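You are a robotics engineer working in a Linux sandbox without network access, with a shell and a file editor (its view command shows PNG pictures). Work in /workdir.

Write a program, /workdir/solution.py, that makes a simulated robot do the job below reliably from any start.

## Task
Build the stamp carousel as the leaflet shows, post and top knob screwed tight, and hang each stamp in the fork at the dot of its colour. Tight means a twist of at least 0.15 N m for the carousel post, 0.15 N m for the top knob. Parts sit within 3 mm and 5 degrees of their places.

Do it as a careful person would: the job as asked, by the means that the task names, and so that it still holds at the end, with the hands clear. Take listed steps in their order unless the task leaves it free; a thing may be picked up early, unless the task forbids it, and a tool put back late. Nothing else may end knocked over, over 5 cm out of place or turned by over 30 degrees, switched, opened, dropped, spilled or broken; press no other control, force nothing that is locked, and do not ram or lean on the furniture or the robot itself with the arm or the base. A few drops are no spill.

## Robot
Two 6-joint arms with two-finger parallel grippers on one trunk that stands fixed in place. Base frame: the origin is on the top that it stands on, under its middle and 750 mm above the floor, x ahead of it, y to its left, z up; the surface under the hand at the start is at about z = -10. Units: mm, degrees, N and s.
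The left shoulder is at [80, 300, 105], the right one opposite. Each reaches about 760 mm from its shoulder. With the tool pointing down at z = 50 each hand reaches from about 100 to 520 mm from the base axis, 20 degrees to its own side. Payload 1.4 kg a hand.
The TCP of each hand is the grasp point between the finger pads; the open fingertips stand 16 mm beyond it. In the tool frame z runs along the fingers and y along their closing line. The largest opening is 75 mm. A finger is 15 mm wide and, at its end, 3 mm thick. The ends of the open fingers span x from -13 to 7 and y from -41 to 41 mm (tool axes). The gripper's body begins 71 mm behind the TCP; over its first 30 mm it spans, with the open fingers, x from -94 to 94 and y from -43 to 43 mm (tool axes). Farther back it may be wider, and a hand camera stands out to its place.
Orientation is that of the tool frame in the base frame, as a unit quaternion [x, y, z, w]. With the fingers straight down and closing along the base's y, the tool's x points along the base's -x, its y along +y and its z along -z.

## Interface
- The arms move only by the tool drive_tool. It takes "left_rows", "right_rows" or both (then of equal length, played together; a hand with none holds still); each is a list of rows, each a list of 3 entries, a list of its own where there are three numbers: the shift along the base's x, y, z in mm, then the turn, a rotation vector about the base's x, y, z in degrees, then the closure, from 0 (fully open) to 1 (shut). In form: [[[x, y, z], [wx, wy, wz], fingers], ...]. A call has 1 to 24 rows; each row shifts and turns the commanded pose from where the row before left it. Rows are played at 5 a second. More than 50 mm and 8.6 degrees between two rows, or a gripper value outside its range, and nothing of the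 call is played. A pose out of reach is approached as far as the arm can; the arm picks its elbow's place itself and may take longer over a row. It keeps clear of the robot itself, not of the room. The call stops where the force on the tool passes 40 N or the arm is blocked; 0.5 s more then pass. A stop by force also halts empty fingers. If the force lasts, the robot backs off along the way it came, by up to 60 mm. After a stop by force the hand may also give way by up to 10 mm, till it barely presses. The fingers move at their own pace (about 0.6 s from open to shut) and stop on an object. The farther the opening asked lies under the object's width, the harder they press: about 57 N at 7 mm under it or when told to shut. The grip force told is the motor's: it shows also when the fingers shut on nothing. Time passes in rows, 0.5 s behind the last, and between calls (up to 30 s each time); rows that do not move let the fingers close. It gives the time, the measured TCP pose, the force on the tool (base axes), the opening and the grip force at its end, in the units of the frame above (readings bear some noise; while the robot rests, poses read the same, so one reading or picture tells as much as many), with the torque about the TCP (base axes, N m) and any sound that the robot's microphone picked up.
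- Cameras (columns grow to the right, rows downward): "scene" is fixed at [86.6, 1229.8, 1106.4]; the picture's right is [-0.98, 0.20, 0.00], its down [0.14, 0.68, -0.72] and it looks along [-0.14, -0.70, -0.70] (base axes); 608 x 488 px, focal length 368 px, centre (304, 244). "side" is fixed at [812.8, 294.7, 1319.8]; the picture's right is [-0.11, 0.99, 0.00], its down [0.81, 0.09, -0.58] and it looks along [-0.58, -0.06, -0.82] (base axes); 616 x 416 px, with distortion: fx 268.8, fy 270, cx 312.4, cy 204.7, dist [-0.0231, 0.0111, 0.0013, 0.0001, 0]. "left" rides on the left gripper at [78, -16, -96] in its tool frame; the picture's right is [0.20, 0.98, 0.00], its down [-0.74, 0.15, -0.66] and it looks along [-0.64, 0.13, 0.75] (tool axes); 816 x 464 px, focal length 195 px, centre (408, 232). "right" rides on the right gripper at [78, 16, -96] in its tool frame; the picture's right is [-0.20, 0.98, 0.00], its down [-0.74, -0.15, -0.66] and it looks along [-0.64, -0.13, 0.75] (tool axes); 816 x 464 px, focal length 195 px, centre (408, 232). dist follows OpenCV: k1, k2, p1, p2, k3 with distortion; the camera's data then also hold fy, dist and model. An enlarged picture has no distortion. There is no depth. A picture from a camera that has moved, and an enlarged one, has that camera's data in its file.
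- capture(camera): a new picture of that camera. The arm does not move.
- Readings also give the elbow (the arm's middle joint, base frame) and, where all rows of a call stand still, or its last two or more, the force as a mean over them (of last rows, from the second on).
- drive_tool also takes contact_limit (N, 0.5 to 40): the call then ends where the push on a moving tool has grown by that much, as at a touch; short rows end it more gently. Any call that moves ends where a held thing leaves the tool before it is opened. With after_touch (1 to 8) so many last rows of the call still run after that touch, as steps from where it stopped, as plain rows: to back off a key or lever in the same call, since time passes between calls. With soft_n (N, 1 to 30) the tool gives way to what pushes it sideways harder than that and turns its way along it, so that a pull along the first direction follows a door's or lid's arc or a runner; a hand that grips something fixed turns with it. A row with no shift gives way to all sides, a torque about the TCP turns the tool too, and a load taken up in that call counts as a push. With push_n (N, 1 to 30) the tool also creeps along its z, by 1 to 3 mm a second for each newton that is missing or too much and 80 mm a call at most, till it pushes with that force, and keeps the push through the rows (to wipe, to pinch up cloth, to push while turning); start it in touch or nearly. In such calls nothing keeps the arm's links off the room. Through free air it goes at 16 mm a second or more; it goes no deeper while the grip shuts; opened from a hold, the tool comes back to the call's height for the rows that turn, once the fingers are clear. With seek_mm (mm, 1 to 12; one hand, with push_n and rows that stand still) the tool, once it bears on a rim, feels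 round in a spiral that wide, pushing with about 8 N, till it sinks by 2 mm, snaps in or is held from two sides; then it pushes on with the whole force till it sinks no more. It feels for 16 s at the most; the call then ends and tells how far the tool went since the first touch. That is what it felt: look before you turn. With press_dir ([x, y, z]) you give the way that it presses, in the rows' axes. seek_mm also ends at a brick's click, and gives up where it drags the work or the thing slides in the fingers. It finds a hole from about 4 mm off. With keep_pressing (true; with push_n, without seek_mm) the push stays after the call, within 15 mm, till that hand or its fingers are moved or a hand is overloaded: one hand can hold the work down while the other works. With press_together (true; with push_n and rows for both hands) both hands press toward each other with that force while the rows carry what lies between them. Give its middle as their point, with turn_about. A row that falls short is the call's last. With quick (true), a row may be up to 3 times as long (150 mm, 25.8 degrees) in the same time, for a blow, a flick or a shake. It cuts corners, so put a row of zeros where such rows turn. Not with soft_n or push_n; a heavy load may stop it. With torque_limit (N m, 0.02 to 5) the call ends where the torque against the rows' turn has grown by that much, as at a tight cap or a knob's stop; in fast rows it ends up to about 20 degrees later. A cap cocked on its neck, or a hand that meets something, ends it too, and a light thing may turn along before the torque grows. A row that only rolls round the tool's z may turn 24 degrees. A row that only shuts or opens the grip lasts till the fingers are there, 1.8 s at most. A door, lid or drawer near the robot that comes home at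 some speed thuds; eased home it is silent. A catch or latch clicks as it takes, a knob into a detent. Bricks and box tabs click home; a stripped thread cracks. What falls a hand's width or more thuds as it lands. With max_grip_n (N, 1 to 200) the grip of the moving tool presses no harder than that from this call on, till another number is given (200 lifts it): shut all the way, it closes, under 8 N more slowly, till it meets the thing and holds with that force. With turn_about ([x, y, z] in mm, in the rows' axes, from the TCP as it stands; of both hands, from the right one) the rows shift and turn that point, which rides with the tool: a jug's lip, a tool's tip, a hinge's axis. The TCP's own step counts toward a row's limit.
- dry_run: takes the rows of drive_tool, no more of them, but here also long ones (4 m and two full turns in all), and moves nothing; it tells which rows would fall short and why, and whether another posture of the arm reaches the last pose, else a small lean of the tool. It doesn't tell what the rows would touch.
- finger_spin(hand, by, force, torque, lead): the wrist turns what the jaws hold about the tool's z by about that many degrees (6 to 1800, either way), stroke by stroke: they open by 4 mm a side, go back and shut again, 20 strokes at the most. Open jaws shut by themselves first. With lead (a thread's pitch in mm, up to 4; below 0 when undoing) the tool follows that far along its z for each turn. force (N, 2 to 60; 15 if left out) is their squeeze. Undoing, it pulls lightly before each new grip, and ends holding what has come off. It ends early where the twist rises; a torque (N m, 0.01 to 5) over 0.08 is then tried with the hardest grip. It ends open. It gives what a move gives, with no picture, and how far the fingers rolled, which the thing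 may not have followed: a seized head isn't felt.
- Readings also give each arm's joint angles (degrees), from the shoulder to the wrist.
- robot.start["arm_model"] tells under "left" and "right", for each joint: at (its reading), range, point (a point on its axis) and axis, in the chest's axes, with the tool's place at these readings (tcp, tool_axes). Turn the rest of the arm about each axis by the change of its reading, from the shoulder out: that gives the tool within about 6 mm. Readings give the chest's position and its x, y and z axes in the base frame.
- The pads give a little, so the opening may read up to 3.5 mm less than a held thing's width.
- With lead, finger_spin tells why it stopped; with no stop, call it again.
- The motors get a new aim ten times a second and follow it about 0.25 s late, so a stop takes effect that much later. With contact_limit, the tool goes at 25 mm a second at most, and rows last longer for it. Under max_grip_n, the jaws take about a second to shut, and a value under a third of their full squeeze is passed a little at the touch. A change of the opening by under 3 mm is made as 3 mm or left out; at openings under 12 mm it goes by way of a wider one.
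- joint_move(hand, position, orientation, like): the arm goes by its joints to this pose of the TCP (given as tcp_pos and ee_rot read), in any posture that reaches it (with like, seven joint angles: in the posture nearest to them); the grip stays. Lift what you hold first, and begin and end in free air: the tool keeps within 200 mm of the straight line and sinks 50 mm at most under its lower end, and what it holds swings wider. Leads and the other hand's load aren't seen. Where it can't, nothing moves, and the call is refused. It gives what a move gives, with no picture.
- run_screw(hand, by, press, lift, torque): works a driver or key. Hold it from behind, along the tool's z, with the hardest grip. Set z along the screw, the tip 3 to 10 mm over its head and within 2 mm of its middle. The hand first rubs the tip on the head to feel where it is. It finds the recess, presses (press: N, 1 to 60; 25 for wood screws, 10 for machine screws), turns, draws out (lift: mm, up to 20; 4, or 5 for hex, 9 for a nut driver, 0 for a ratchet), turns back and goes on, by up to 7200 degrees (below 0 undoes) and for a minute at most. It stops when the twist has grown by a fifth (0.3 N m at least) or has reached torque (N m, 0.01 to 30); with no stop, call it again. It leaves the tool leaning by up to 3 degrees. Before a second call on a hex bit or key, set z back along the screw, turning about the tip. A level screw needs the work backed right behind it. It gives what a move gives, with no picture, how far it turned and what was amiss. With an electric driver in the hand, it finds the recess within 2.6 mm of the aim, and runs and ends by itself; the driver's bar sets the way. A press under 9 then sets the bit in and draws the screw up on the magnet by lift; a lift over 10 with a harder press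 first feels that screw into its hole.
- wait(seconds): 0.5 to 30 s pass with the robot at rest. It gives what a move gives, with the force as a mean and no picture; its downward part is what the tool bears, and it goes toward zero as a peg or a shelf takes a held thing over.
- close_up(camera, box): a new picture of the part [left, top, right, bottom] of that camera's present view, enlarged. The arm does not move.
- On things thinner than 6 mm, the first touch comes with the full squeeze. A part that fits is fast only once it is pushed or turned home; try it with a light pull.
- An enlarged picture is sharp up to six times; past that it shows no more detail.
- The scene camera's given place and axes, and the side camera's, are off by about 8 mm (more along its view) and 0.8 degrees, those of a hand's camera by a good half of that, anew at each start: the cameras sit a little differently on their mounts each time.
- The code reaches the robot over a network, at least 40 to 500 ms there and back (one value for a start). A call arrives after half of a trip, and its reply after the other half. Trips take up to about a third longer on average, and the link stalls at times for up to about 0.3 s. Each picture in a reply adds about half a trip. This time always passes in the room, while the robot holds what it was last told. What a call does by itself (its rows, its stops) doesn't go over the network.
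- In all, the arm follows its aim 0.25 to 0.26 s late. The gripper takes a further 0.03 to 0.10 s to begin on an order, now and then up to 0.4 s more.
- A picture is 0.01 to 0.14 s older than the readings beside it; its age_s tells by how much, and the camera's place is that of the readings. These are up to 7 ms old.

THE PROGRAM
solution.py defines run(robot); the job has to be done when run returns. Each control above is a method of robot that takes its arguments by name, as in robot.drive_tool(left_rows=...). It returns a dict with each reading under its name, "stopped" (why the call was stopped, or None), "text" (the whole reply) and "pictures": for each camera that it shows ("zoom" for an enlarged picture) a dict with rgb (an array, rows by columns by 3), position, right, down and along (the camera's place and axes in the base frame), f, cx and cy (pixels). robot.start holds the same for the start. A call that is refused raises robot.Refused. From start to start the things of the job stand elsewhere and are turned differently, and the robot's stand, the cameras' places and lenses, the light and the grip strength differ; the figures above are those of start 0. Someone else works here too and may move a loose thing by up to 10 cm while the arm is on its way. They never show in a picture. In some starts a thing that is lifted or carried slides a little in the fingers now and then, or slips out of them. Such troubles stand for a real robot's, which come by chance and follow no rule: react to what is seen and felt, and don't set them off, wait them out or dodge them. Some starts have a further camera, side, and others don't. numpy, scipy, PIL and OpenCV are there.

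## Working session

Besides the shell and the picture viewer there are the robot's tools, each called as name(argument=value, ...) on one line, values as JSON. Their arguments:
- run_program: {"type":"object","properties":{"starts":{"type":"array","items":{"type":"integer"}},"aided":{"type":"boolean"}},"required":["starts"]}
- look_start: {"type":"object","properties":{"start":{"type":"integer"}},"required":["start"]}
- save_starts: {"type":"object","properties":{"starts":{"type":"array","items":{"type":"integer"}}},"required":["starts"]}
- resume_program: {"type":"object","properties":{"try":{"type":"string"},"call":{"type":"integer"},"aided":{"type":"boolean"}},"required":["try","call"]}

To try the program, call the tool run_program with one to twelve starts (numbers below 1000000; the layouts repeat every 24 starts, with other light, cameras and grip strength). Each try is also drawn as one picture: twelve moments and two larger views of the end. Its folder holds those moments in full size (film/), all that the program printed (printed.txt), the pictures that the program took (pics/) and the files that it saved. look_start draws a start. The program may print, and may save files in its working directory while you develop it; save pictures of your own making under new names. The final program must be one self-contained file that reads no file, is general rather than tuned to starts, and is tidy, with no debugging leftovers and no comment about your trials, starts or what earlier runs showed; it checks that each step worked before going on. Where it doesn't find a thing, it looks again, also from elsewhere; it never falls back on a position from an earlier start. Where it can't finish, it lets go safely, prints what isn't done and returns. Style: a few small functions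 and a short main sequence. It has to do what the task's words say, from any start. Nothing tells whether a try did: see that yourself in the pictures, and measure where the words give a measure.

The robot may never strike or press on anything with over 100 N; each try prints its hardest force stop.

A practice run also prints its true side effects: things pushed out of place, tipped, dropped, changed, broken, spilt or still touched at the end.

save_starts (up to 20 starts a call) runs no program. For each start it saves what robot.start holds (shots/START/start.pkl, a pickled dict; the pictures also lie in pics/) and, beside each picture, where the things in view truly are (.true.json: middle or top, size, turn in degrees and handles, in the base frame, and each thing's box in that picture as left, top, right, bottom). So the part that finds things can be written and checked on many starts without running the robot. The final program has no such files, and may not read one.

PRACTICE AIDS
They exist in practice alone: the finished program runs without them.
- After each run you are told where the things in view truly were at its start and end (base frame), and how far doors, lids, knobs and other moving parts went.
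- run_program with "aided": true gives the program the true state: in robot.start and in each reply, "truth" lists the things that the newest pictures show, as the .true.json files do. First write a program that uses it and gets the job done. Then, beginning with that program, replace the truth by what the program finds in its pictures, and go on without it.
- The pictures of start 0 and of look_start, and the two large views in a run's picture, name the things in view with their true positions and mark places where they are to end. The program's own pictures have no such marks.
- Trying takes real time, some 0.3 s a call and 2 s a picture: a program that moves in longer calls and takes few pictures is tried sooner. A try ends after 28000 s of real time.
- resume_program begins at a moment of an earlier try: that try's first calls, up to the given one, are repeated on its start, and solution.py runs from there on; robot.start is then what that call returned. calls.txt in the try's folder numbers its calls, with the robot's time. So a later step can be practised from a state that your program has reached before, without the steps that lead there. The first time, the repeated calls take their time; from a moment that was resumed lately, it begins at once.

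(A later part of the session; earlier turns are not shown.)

```bash
cd /workdir; ls; wc -l src/*.py; cat src/70_build.py src/80_main.py
```

```text
__pycache__
dev
ed.py
l.sh
lay.py
lg.sh
lg2.sh
lint.py
mk.sh
mont.py
pics
plan.py
pv.py
r.sh
runs
shots
solution.py
solution_035_clean.py
solution_037_clean.py
solution_046_clean.py
solution_049_clean.py
solution_052_clean.py
src
src_bak22
src_bak25
src_bak28
src_bak31
src_bak34
src_bak35
src_bak37
src_bak43
src_bak46
src_bak49
src_bak51
src_bak52
start0
v.sh
  126 src/10_geom.py
   56 src/15_kin.py
  168 src/20_arm.py
  215 src/25_parts.py
  194 src/30_view.py
  108 src/35_calib.py
  245 src/40_plan.py
   91 src/50_survey.py
  139 src/55_find.py
  272 src/60_skills.py
  214 src/70_build.py
  154 src/80_main.py
 1982 total
# ---------------------------------------------------------------- assembly

SEATS = {"post": 16, "collar": 68, "wheel": 79, "spacer": 98, "knob": 108}
THREADS = {"post": 4, "knob": 5}
TIGHT, AT_STOP = .15, .36
TIGHTENING_TURN = 36
FORK, FORK_APPROACH, SLOT_PLAY = 67.8, 112, .8
LABEL = grid(np.linspace(-16, 16, 17), [-10.3], np.arange(0, 20, .4))


def feel_tip(arm, T):
    """Rests the held part on a tip, to either side of its bore. Gives how far over the pose it then stands."""
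    heights = []
    for aside in T @ inv(arm.load.in_hand) @ pose([5.5 * EY, -5.5 * EY]):
        arm.rock(lifted(aside, 9))
        heights.append(touch_down(arm, aside))
        arm.rock(lifted(aside, heights[-1] + 5))
    return max(heights)


def slip_over(arm, T, overlap):
    """Lowers the held part over a tip; by touch where it sinks too little to tell by eye."""
    if overlap < 5:
        T = lifted(T, feel_tip(arm, T) - overlap)
        hover(arm, lifted(T, overlap + 3))
    return lower(arm, T, min(5.5, overlap / 2))


def stack_on(cell, part):
    """Puts a part over the stud or the post."""
    foot, seat = cell.foot, SEATS[part.name] + THREADS.get(part.name, 0)
    tip = max(apply(below.T, below.height * EZ)[2] for below in cell.stack(Part)) - foot.T[2, 3]
    if not cell.wheel.mounted:
        clear_round(cell, foot.middle, cell.wheel.radius + 10, part, cell.parts["collar"], cell.wheel)
    arm, spin = fetch(cell, part, foot.T @ lifted(np.eye(4), [seat, tip + 22]))
    for above in (18, 6, 6, 6):
        measure_load(cell, arm)
        hover(arm, foot.T @ lifted(spin, tip + above))
        if part is not cell.wheel:
            refit_stack(cell, arm)
        if above < 10 and slip_over(arm, foot.T @ lifted(spin, seat), tip - seat - 1):
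            break
    else:
        raise Trouble(f"the {part.name} does not go down")
    part.T, part.mounted = foot.T @ lifted(spin, seat), True
    release(arm, part)
    return arm


def arc(part, hold, start, end):
    """The tool's poses while it turns a part clockwise from one angle to another."""
    angles = np.linspace(start, end, 25)[1:]
    return part.T @ lifted(turned(EZ, -angles), -angles / 150) @ hold


def tighten(arm, part, hold, start, rubbing):
    """Turns on in small steps, pressing down so that the foot stays put. Gives the twists and the angle reached."""
    twists = []
    pinch(arm, part, 200)
    for end in start + np.arange(4, TIGHTENING_TURN + 1, 4):
        arm.through(arc(part, hold, end - 4, end), press=10)
        twists.append(arm.twist - rubbing)
        if not .07 < max(twists) < AT_STOP:
            break
    arm.follow(arm.q[None], .25)
    return twists, end


def screw(cell, part):
    """Spins a part down with a light grip, which slips at the seat, then tightens it with a firm one."""
    proud = np.clip(part.T[2, 3] - seat(cell, part)[2, 3], 0, THREADS[part.name])
    costs = grasp_costs(cell, part, [lifted(part.T, -proud), part.T])
    room = clockwise_room(costs < max(14, costs.min() + 8)).clip(max=195)
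    costs = np.where(room >= 75, costs / 4 - room / 15, np.inf)
    sweep, (_, arm, tilt, turn) = room.flat[costs.argmin()], cheapest(cell, (costs[None], part.T))
    hold, rubbing, tight_steps = grasp(part, tilt, turn), [], 0
    reach_for(cell, arm, part, hold)
    for _ in range(0, 360 * (THREADS[part.name] + 4), sweep - TIGHTENING_TURN):
        end = sweep - TIGHTENING_TURN * (proud - sweep / 360 < .5)
        pinch(arm, part, max(8, 200 / part.width))
        arm.through(arc(part, hold, 0, end), 1)
        rubbing.append(arm.twist)
        if end < sweep:
            twists, end = tighten(arm, part, hold, end, np.clip(np.median(rubbing), .1, .15))
            tight_steps += sum(twist > TIGHT for twist in twists)
            if tight_steps >= 8 or max(twists) >= AT_STOP:
                print(f"The {part.name} is tightened with {max(twists):.2f} N m.")
                part.T = seat(cell, part)
                release(arm, part)
                return arm
        arm.grip(part.width + 14)
        sunk = min(proud, end / 360)
        part.T, proud = lifted(part.T, -sunk), proud - sunk
        arm.through(arc(part, hold, end, 0), 2, quick=True)
        arm.rock(part.T @ hold)
    raise Trouble(f"the {part.name} does not tighten")


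def fork(cell, stamp, out=FORK, above=0):
    """A stamp's pose at the fork of its colour, label outward."""
    facing = cell.wheel.T @ turned(EZ, 45 * list(COLOURS).index(stamp.colour))
    return facing @ turned(EZ, 90, (out, 0, Wheel.PLATE - Stamp.CHIN + above))


def steer(cell, arm, out, above, tolerance):
    """Brings the held stamp, by eye, to a place before its fork or in it.

    In the fork the wheel hides most of the stamp, but the neck must then lie within the slot's play."""
    stamp, chin = arm.load, pose(Stamp.CHIN * EZ)
    for _ in range(3):
        hover(arm, fork(cell, stamp, out, above))
        refit_stack(cell, arm)
        if out > cell.wheel.radius:
            measure_load(cell, arm)
        else:
            aside = (inv(fork(cell, stamp)) @ stamp.T @ chin)[0, 3]
            stamp.T = stamp.T @ pose((np.clip(aside, -SLOT_PLAY, SLOT_PLAY) - aside) * EX)
            stamp.in_hand = inv(arm.tool) @ stamp.T
        miss = twist_between(stamp.T @ chin, fork(cell, stamp, out, above) @ chin)
        if norm(miss * (1, 1, .4, .2, .2, .6)) < tolerance:
            break


def unhang(cell, stamp):
    """Draws a stamp out of its fork and puts it down."""
    way = [stamp.T, fork(cell, stamp, FORK_APPROACH, 10) @ inv(fork(cell, stamp)) @ stamp.T]
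    _, arm, tilt, turn = cheapest(cell, (grasp_costs(cell, stamp, way)[None], stamp.T))
    clasp(cell, arm, stamp, grasp(stamp, tilt, turn))
    arm.haven = way[1] @ inv(stamp.in_hand)
    hover(arm, lifted(stamp.T, 8), 3)
    hover(arm, way[1], 4)
    leave_load(cell, arm)


def hang(cell, stamp):
    """Slides a stamp into its fork; one that hangs there badly is first taken out."""
    way = [fork(cell, stamp), fork(cell, stamp, FORK_APPROACH, 10)]
    clear_round(cell, way[1][:3, 3], stamp.radius + 8, stamp)
    if stamp.mounted:
        unhang(cell, stamp)
    arm, _ = fetch(cell, stamp, way)
    steer(cell, arm, 102, 10, 2.5)
    steer(cell, arm, FORK + 2, 8, 4)
    steer(cell, arm, FORK, .5, 1.5)
    stamp.T, stamp.mounted = fork(cell, stamp), True
    release(arm, stamp)
    return arm


def seat(cell, part):
    return fork(cell, part) if isinstance(part, Stamp) else cell.foot.T @ pose(SEATS[part.name] * EZ)


def check_seat(cell, arm, part):
    """Looks whether a part is at its place on the carousel. Tells whether it sits well there."""
    place, shown = seat(cell, part), copy.copy(getattr(part, "head", part))
    others = [body for body in cell.stack(Part, Stamp) if body is not part]
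    poses = [place, fork(cell, part, FORK + 12)] if isinstance(part, Stamp) else [place]
    view = View(arm, apply(place, shown.core.mean(0)), np.ptp(shown.core) + 40)
    share = track(shown, view, [(poses, 6)], (3, 3, .3, .3, .3, .1), others)
    good = norm((shown.T - place)[:3, 3]) < 2.2
    if share + search(shown, [view], [shown.T], 0, 1, others) < 1.05:
        part.lose()
    else:
        part.T, part.mounted = place if good else shown.T, True
    return part.mounted and good


def label_lines(view, wheel, T):
    """How clearly a view shows straight lines along the label of a stamp at T."""
    strip = apply(T, LABEL).reshape(17, -1, 3)
    shade, shown = np.log(sample(view.image, view.project(strip))[..., 2] + 12), view.shows(strip, [wheel])
    steps = np.diff(shade)[:, :-3] * shown[:, 4:] * shown[:, :-4]
    return norm(steps.mean(0)) * (unit(apply(inv(T), view.eye))[1] < -.3)


def hangs_square(cell, stamp):
    """Looks under the wheel's rim at a stamp's label, to tell whether it is square to its fork."""
    angles, turns, suspected = np.arange(-60, 60.1, .5), [], 0
    for arm in islice(viewpoints(cell, apply(stamp.T, (0, -30, 10)), -stamp.T[:3, 1]), 4):
        with suppress(Trouble):
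            refit_stack(cell, arm)
        place = fork(cell, stamp)
        view = View(arm, apply(place, LABEL.mean(0)), 70)
        lines = [label_lines(view, cell.wheel, T) for T in place @ turned(EZ, angles)]
        if max(lines) > .25:
            turns.append(angles[np.argmax(lines)])
            if len(turns) == 2 or abs(turns[0]) < 2:
                break
        elif label_vote(view, copy.copy(stamp), place) < -.2:
            suspected = 180
    turn = np.mean(turns) if turns else suspected
    stamp.T = fork(cell, stamp) @ turned(EZ, turn)
    return abs(turn) < 3.2


def install(cell, part):
    """Puts a part in its place, screws it tight if it has a thread, and checks how it sits."""
    arm = None
    if isinstance(part, Stamp):
        arm = None if part.done else hang(cell, part)
    elif not part.mounted:
        arm = stack_on(cell, part)
    if part.name in THREADS:
        arm = screw(cell, part)
    if arm:
        refit_stack(cell, arm)
        if part is not cell.wheel and not check_seat(cell, arm, part):
            raise Trouble(f"the {part.name} does not sit right")
        if isinstance(part, Stamp) and not hangs_square(cell, part):
            raise Trouble(f"the {part.name} hangs askew")
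    part.done = True


# ---------------------------------------------------------------- recovery

def free_hand(cell, arm):
    """Draws a hand back into the open, and puts down what it still holds."""
    if arm.load:
        arm.grip(0, CARRYING_GRIP)
        arm.load = arm.load if arm.pinches(arm.load) else None
    if not arm.load and not arm.opening:
        arm.grip(max(arm.gap, cell.handled.width) + 12)
    start = arm.tool
    way_out = 15 * EZ if arm.haven is None else (arm.haven - start)[:3, 3]
    if norm(way_out) > 4:
        arm.haven = None
        with suppress(Trouble):
            arm.line(lifted(start, max(0, way_out[2])))
            arm.line(pose(way_out) @ start)
            arm.haven = arm.tool
    arm.commands.clear()
    if arm.load:
        leave_load(cell, arm)


def respot(cell, group, spot, levels):
    """Finds the wheel or the foot again, first near where it was. Gives the arm that looks at it."""
    before = group.T
    for middle in (T[:3, 3] for T in (before, cell.boards[0].T, cell.foot.T)):
        places = middle * (1, 1, 0) + grid(*2 * [np.arange(-140, 141, 4)], levels)
        for arm in islice(viewpoints(cell, middle), 3):
            if spot(group, View(arm), places) > .45:
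                return next(viewpoints(cell, group.T[:3, 3]), arm)
            group.T = before
    raise Trouble(f"cannot find the {group.first.name}")


def refit_fallen(cell, arm, wheel):
    """Measures the wheel where it may lie aslant on other things."""
    stages = [(np.vstack(tipped(wheel.T, angle)[:, None] @ spins(wheel, np.arange(-12, 13, 4))), 21)
              for angle in (5, 11, 17, 23)]
    if track(wheel, close_view(arm, wheel), stages, 6 * [15], cell.stack(Part), heights=np.arange(-20, 21, 5)) < .55:
        raise Trouble("cannot make out how the wheel lies")


def relocate(cell):
    """Finds the wheel and the carousel again."""
    wheel, stand = cell.wheel, Group(cell.stack(Part))
    levels = [SEATS["wheel"]] if wheel.done else [SEATS["wheel"], BOARD, BOARD + 22]
    arm = respot(cell, Group([wheel] + cell.stack(Stamp)), spot_wheel, levels)
    wheel.mounted = wheel.T[2, 3] > SEATS["collar"]
    if wheel.mounted:
        stand.T = pose(wheel.T[:3, 3] * (1, 1, 0))
    else:
        refit_fallen(cell, arm, wheel)
        arm = respot(cell, stand, spot_foot, [0])
    refit_stack(cell, arm)


def inspect(cell, parts):
    """Looks from several sides whether parts are at their places on the carousel."""
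    doubtful = parts
    for arm in islice(viewpoints(cell, cell.stack(Part)[-1].middle), 3):
        refit_stack(cell, arm)
        doubtful = [part for part in doubtful if not check_seat(cell, arm, part)]
        if not doubtful:
            break
    for part in parts:
        part.done = part not in doubtful and isinstance(part, Stamp) and hangs_square(cell, part)


def recheck_round(cell, place):
    """Looks whether the loose parts near a place still rest as they did."""
    near = [part for part in cell.loose() if part is not cell.wheel and norm((part.middle - place)[:2]) < 75]
    for arm in islice(viewpoints(cell, place), 1 if near else 0):
        for part in near:
            try:
                refit(cell, arm, part)
            except Trouble:
                part.lose()


def recover(cell, part):
    """Frees the hands, and finds out anew where the carousel and the parts in doubt are."""
    try:
        for arm in cell.arms:
            free_hand(cell, arm)
    finally:
        for doubtful in {part, cell.handled} - {None, cell.wheel, *(arm.load for arm in cell.arms)}:
            if not doubtful.mounted:
                doubtful.lose()
    relocate(cell)
    inspect(cell, {part, *cell.stack(Stamp)} - {cell.wheel})
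    if cell.handled in cell.missing():
        recheck_round(cell, cell.handled.lost_at)
    search_desk(cell)
    if part.T is None:
        raise Trouble(f"cannot find the {part.name}")


# ---------------------------------------------------------------- the job

HANGING_ORDER = ["yellow", "green", "blue", "red", "black", "orange", "white", "purple"]
TRIES = 10


def undone(cell):
    names = [*SEATS, *(colour + " stamp" for colour in HANGING_ORDER)]
    return [cell.parts[name] for name in names if not cell.parts[name].done]


def attempt(robot, cell, part, make_room):
    """Tries once to install a part. After the last one, it checks that all stamps still hang."""
    try:
        if cell.upset or part.T is None:
            recover(cell, part)
        cell.upset = False
        if make_room and not part.mounted:
            clear_round(cell, part.middle, part.radius + 30, part, cell.wheel)
        install(cell, part)
        if not undone(cell):
            inspect(cell, cell.stack(Stamp))
    except (Trouble, ValueError, robot.Refused) as trouble:
        print(f"Setback with the {part.name}: {trouble}")
        cell.upset, part.done = True, False
        for arm in cell.arms:
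            arm.shunned.append(arm.q)


def build(robot, cell):
    """Installs the parts in their order; a stamp that cannot be hung is passed over."""
    tries = Counter()
    while pending := [part for part in undone(cell) if tries[part] < TRIES or part.name in SEATS]:
        if tries[pending[0]] == TRIES:
            break
        tries[pending[0]] += 1
        attempt(robot, cell, pending[0], make_room=tries[pending[0]] % 4 == 0)


def stand_clear(robot, cell):
    for arm in 2 * cell.arms:
        with suppress(Trouble, ValueError, robot.Refused):
            free_hand(cell, arm)
            if abs(arm.q - arm.berth).max() > 8:
                travel(cell, arm, arm.berth)


def run(robot):
    cell = Cell(robot)
    try:
        survey(cell)
        build(robot, cell)
    except (Trouble, ValueError, robot.Refused) as trouble:
        print(f"Cannot begin: {trouble}")
    stand_clear(robot, cell)
    left = ", ".join(part.name for part in undone(cell))
    print(f"Not done: {left}" if left else "The carousel is built and all stamps hang.")
```

```bash
cd /workdir; cat dev/sim.py; cat dev/simall.sh; cat mk.sh; cat dev/aid.py dev/full.py dev/drop.py
```

```text
"""planner-only simulation on true layouts"""
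from off import *
import off,traceback
from truth import truth,starts
NAMES={'foot':'carousel foot','post':'carousel post','collar':'brass collar','wheel':'stamp wheel','spacer':'nylon spacer','knob':'top knob'}
class Rob: pass
def drive(s,aims,pace=1.,rest=4,**o):
    s.motors=s.aim=np.array(aims[-1]);s.gap=s.opening if s.opening else getattr(s,'w',0);s.gn=o.get('max_grip_n',getattr(s,'gn',200));s.twist=.1 if s.gn<100 else .5
    if s.load:s.load.T=s.tool@s.load.in_hand
Arm.drive=drive;Arm.present_aim=lambda s:s.aim;Arm.lead=lambda s,q,sense,press=0:0*q+1e-6*sense
Arm.settle=lambda s,g,t=0:s.follow(s.solve(g)[None])
for f in('refit','refit_stack','measure_load','check_seat'):setattr(off,f,lambda *a,**k:1)
off.lower=lambda arm,T,s=0:arm.follow(arm.solve(T@inv(arm.load.in_hand))[None]) or True
out=[];_r=off.reach_for;_s=off.set_aside;_t=off.travel
def rf(cell,arm,part,hold):
    arm.w=part.width;r=_r(cell,arm,part,hold);out.append(f"{arm.name[0].upper()}{180-np.degrees(np.arctan2(-hold[2,0],hold[2,2]))%360:.0f}");return r
off.reach_for=rf
def sa(cell,part,*a):out.append('('+part.name[:3]);_s(cell,part,*a);out.append(')')
off.set_aside=sa
_d=off.drag_out
def dg(cell,part):
    T=part.T;out.append('DRAG');W=[];ch=off.cheapest
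    def spy(*a):r=ch(*a);W.append(r[0]);return r
    off.cheapest=spy
    for a in cell.arms:a.w=30
    try:_d(cell,part)
    finally:part.T=T;off.cheapest=ch
    if not W or abs(part.lost_at-W[-1][-1,:3,3]).max()>1:return
    d=W[-1][-1,:3,3]-W[-1][0,:3,3];part.T=pose(d*(1,1,0))@T;out.append(str(d[:2].round().astype(int)));raise Dragged
class Dragged(Exception):pass
off.drag_out=dg
def do(cell,p):
    for _ in range(4):
        try:return install(cell,p)
        except Dragged:pass
    raise Trouble('drags')
def make(s):
    T=truth(s);rob=Rob();rob.start=pickle.load(open(f'/workdir/shots/{s}/start.pkl','rb'));cell=Cell(rob);rng=np.random.default_rng(s)
    z0=T['carousel foot']['foot_top_z'][0]
    for n,p in cell.parts.items():
        t=T.get(NAMES.get(n)) or next((t for m,t in T.items() if m.endswith('stamp') and n.endswith('stamp') and m.split()[0]==n.split()[0]),None)
        if not t:continue
        if s%24==11 and n=='post':rng=np.random.default_rng(59);rng.choice([-1,1])
        ax=(EY if t['tilt']>90 and 'stamp' in n else EX)*rng.choice([-1,1])
        p.T=turned(EZ,t['yaw']-90*(n=='wheel'),np.array(t['centre'])-z0*EZ)@turned(ax,t['tilt'])@pose(-p.height/2*EZ)
    K=cell.parts['wheel'].T@turned(EZ,90);K[2,3]=8;y=bearing(K[:3,0]);y=min((-90,-139,180,-180),key=lambda a:abs(a-y))
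    cell.boards=[Board(230,270,K@pose((18.5,-26,0))),Board(150,250,K@pose((473.5,-38,0)))]
    D=turned(EZ,y,apply(K,(268,-40,-8)));cell.desk=Board(1200,800,D);cell.walls=[Box((-25,-2000,0),(500,2000,2000),D@turned(EZ,a)@pose(d*EX)) for a,d in((90,400),(180,600))]
    L=T.get('carousel leaflet');cell.fixtures.append(Leaflet((turned(EZ,L['yaw'],(*L['centre'][:2],0))@pose(-96.5*EY) if L else D@pose((0,190,0)))@turned(EX,63.3)))
    cell.parts['foot'].mounted=True;cell.pegs=[pillar([(4, 0), (4, 12)], T) for T in cell.boards[0].T @ pose([(89, 115, 0), (-18, 26, 0)])]
    for a in cell.arms:
        a.calibration[3,2]=-z0
        if a.name=='left' or cell.parts['foot'].T[1,3]<60:a.ready=True;a.berth=PARKED;a.motors=PARKED.copy()
    return cell
if __name__=='__main__':
  for s in [int(x) for x in sys.argv[1:]] or starts():
    cell=make(s);out.clear();t0=time.time()
    for n in [*SEATS,*(c+' stamp' for c in HANGING_ORDER)]:
        p=cell.parts[n];out.append(' '+n[:3]+':')
        if p.T is None:continue
        try:do(cell,p)
        except Trouble as e:
            out.append(f'!!{e} {[x.name for x in traceback.extract_tb(e.__traceback__)][2:]}')
            if n in SEATS:break
            for a in cell.arms:a.load=None;a.motors=a.berth.copy()
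            p.T=None
    print(s,''.join(out),f'{time.time()-t0:.0f}s',flush=True)
a=("$@"); h=$((${#a[@]}/2)); export OMP_NUM_THREADS=1 OPENBLAS_NUM_THREADS=1
(python3 sim.py ${a[@]:0:$h} > /tmp/a.txt 2>&1 &  python3 sim.py ${a[@]:$h} >/tmp/b.txt 2>&1; wait); cat /tmp/a.txt /tmp/b.txt | sed -E 's/ [a-z@]+:([LR](0|8|16|24|32|-12))?( |$)/ /g; s/ [a-z@]+:([LR](0|8|16|24|32|-12))?( |$)/ /g; s/ [a-z@]+:([LR](0|8|16|24|32|-12))?( |$)/ /g;s/ [a-z@]+:([LR](0|8|16|24|32|-12))?( |$)/ /g;s/ [a-z@]+:([LR](0|8|16|24|32|-12))?( |$)/ /g'
#!/bin/bash
cd /workdir; cat "$@" > solution.py; python3 -m py_compile solution.py

NAMES = {'foot': 'carousel foot', 'post': 'carousel post', 'collar': 'brass collar', 'wheel': 'stamp wheel', 'spacer': 'nylon spacer', 'knob': 'top knob'}
def true_of(name):
    return _R.truth.get(NAMES.get(name)) or next((t for n, t in _R.truth.items() if n.endswith('stamp') and name.endswith('stamp') and n.split()[0] == name.split()[0]), None)
def tr(*names):
    return ' '.join(f"{n}:{t['centre']} y{t['yaw']} t{t['tilt']}" for n in names if (t := true_of(n)))
def true_pose(n):
    t = true_of(n); return _S['G'] @ turned(EZ, t['yaw'] - 90 * (n == 'wheel'), (*t['centre'][:2], t['foot_top_z'][0]))
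_S = dict(G=None, k=0, quiet=0, tried=[], votes=[])
def gauge(cell):
    f, w = true_of('foot'), true_of('wheel')
    if f and w and _S['G'] is None:
        a = wrap(bearing(cell.wheel.T[:3, 3] - cell.foot.T[:3, 3]) - bearing(np.subtract(w['centre'], f['centre'])))
        _S['G'] = turned(EZ, a, cell.foot.T[:3, 3]) @ pose(-np.array([*f['centre'][:2], f['foot_top_z'][0]]))
def around(name):
    def deco(g):
        f = globals()[name]; globals()[name] = lambda *a, **k: g(f, *a, **k)
    return deco
def _by(n=2): return [x.name for x in _tb.extract_stack() if x.name[0] not in '_<'][-n:]
def _err(b, T=None):
    b = getattr(b, 'first', b); T = b.T if T is None else T
    t = _S['G'] is not None and hasattr(b, 'name') and true_of(b.name)
    return f"err {(apply(T, b.height / 2 * EZ) - apply(_S['G'], t['centre'])).round()} y{wrap(bearing(T[:3, 0]) - bearing(true_pose(b.name)[:3, 0])) * (type(b) != Part):.0f} t{t['tilt']}" if t else ''
def _note(what, share, before, body, views, others=()):
    before = body.T if before is None else before
    _S['k'] += 1; k = _S['k']; ps = list(getattr(body, 'places', [body])); n = getattr(ps[0], 'name', 'box'); _os.makedirs('fits', exist_ok=True)
    log(f'#{k}', what, n, f'{share:.2f}', 'at', body.T[:3, 3].round(1), f'lean {lean(body.T):.1f}', 'moved', twist_between(before, body.T).round(1), _err(body))
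    for i, v in enumerate(views[-2:]): cv2.imwrite(f'fits/{k:03d}{"ab"[i]}_{n.split()[0]}_{share:.2f}.jpg', draw(v, [body], others))
    with open('fits.pkl', 'ab') as f: _pk.dump((k, [(getattr(b, 'name', 'box'), b.T) for b in ps], [(v.n, v.T, v.tool, v.gap) for v in views], share, [(b.name, b.T) for b in others if hasattr(b, 'name')], what, before, [v.arm.balance for v in views]), f)
@around('fit')
def _f(f, body, views, spread, others=(), *a, **k):
    before = body.T; r = f(body, views, spread, others, *a, **k)
    if not _S['quiet']: _note(_by(1)[0], r[0], before, body, views, others)
    return r
@around('track')
def _f(f, body, view, stages, spread, others=(), *a, **k):
    before = body.T; _S['quiet'] += 1
    try: r = f(body, view, stages, spread, others, *a, **k)
    finally: _S['quiet'] -= 1
    if not _S['quiet']: _note(_by(1)[0], r, before, body, [view], others)
    return r
@around('try_pose')
def _f(f, part, views, guess, others):
    _S['quiet'] += 1
    try: r = f(part, views, guess, others)
    finally: _S['quiet'] -= 1
    _S['tried'].append((_R.n, r, views)); return r
@around('label_vote')
def _f(f, *a):
    r = f(*a); _S['votes'].append(round(float(r), 2)); return r
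@around('examine')
def _f(f, cell, part, place):
    _S['tried'], _S['votes'] = [], []; r = f(cell, part, place); T = r[1] if r[0] > .95 else None; t = _S['G'] is not None and true_of(part.name)
    log('examine', part.name, place.round(), 'off', t and norm((place - apply(_S['G'], t['centre']))[:2]).round(), 'FOUND ' + _err(part, T) + f' lean {lean(T):.0f}' if T is not None else 'no', 'votes', _S['votes'])
    for n in sorted({x[0] for x in _S['tried']}):
        L = sorted([x for x in _S['tried'] if x[0] == n], key=lambda x: -x[1][0]); ghost = copy.copy(part)
        log('  tried', ' '.join(f'{x[1][0]:.2f}/{lean(x[1][1]):.0f}' for x in L[:7]))
        for v, ghost.T in zip(L[0][2], L[0][1][2]): _note('examine', L[0][1][0], ghost.T, ghost, [v])
    return r
@around('look_round')
def _f(f, cell, arm):
    r = f(cell, arm); gauge(cell); _S['cell'] = cell; log('calib', arm.name, arm.calibration.round(2).tolist()); return r
def _state(cell, what):
    robots = [a.robot for a in cell.arms]
    for a in cell.arms: a.robot = None
    def plain(o):
        if isinstance(o, (Body, Arm, Cell)): return ('obj', type(o).__name__, id(o), {k: plain(v) for k, v in vars(o).items()})
        if isinstance(o, list): return [plain(x) for x in o]
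        if isinstance(o, dict): return {k: plain(v) for k, v in o.items()}
        return o
    with open('states.pkl', 'ab') as f: _pk.dump((_R.n, what, plain(cell), _S['G']), f)
    for a, r in zip(cell.arms, robots): a.robot = r
def revive(s, robot, made=None):
    made = {} if made is None else made
    if isinstance(s, tuple) and len(s) == 4 and isinstance(s[0], str) and s[0] == 'obj':
        if s[2] not in made:
            o = made[s[2]] = object.__new__(globals()[s[1]]); vars(o).update(revive(s[3], robot, made))
            if s[1] == 'Arm': o.robot = robot
        return made[s[2]]
    if isinstance(s, list): return [revive(x, robot, made) for x in s]
    if isinstance(s, dict): return {k: revive(v, robot, made) for k, v in s.items()}
    return s
@around('find_parts')
def _f(f, cell, views):
    _state(cell, ('find_parts', [(v.n, v.T, v.tool, v.gap, v.arm.balance) for v in views])); log('find_parts', len(views), [n for n, p in cell.parts.items() if p.T is None]); return f(cell, views)
@around('cheapest')
def _f(f, cell, *o):
    r = f(cell, *o); log('grasp', _by(1)[0], r[1].name, r[2], r[3], f'cost {min(c.min() for c, _ in o):.0f}'); return r
@around('check_seat')
def _f(f, cell, arm, part):
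    r = f(cell, arm, part); log('seat', part.name, part.mounted, r, f"score {_S['last']:.2f}"); return r
@around('search')
def _f(f, *a, **k):
    r = _S['last'] = f(*a, **k); return r
for _n in ('install', 'recover'):
    @around(_n)
    def _f(f, cell, part, _n=_n):
        _state(cell, (_n, part.name)); log('BEGIN', _n, part.name); r = f(cell, part); log('DONE', _n, tr(part.name)); return r
_vi = View.__init__
def _vinit(s, *a, **k): _vi(s, *a, **k); s.n = _R.n
View.__init__ = _vinit
_ro = Arm.rock
def _rock(s, goal): _ro(s, goal); log('rock', _by(1)[0], s.tool[:3, 3].round(1), twist_between(goal, s.tool).round(1), np.round(_R.last[s.name + '_wrist_force']), s.gap)
Arm.rock = _rock
def _trouble(s, *a): Exception.__init__(s, *a); log('TROUBLE', *a, _by(7))
Trouble.__init__ = _trouble
_dr = Arm.drive
def _drive(s, aims, *a, **k):
    m0, a0 = s.motors, s.aim; r = _dr(s, aims, *a, **k)
    with open('drives.pkl', 'ab') as f: _pk.dump(dict(n=_R.n, arm=s.name, m0=m0, a0=a0, m=s.motors, a=s.aim, k=len(aims), load=s.load and s.load.name, by=_by(4), tool=s.tool, gap=s.gap, F=_R.last[s.name + '_wrist_force'], T=_R.last[s.name + '_wrist_torque']), f)
    return r
Arm.drive = _drive
run = harness(run)
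_D = dict(seen=set(), at=None, rng=None)
_row, _dr2 = Arm.row, Arm.drive
def _row2(s, aim):
    if _D['at'] is not None:
        _D['at'] -= 1
        if _D['at'] < 0: s.opening = s.load.width + 8
    return _row(s, aim)
def _drive2(s, aims, **k):
    if _D['rng'] is None: _D['rng'] = np.random.default_rng(int(abs(s.motors).sum() * 1000))
    if s.load and 'travel' in _by(4) and s.load.name not in _D['seen'] and len(aims) > 8:
        _D['seen'].add(s.load.name)
        if _D['rng'].random() < (.4 if isinstance(s.load, Stamp) else .6 if s.load.name == 'post' else .9):
            r = _D['at'] = int(_D['rng'].integers(0, 3)); log('DROP', s.load.name, r, s.load.middle.round())
            try: _dr2(s, aims[:r + 5], **k)
            finally: _D['at'] = None
            s.grip(0, 40); s.commands.clear()
            raise Trouble('practice drop')
    return _dr2(s, aims, **k)
Arm.row, Arm.drive = _row2, _drive2
_print = print
def print(*a, **k):
    if k or 'practice drop' not in str(a): _print(*a, **k)
```

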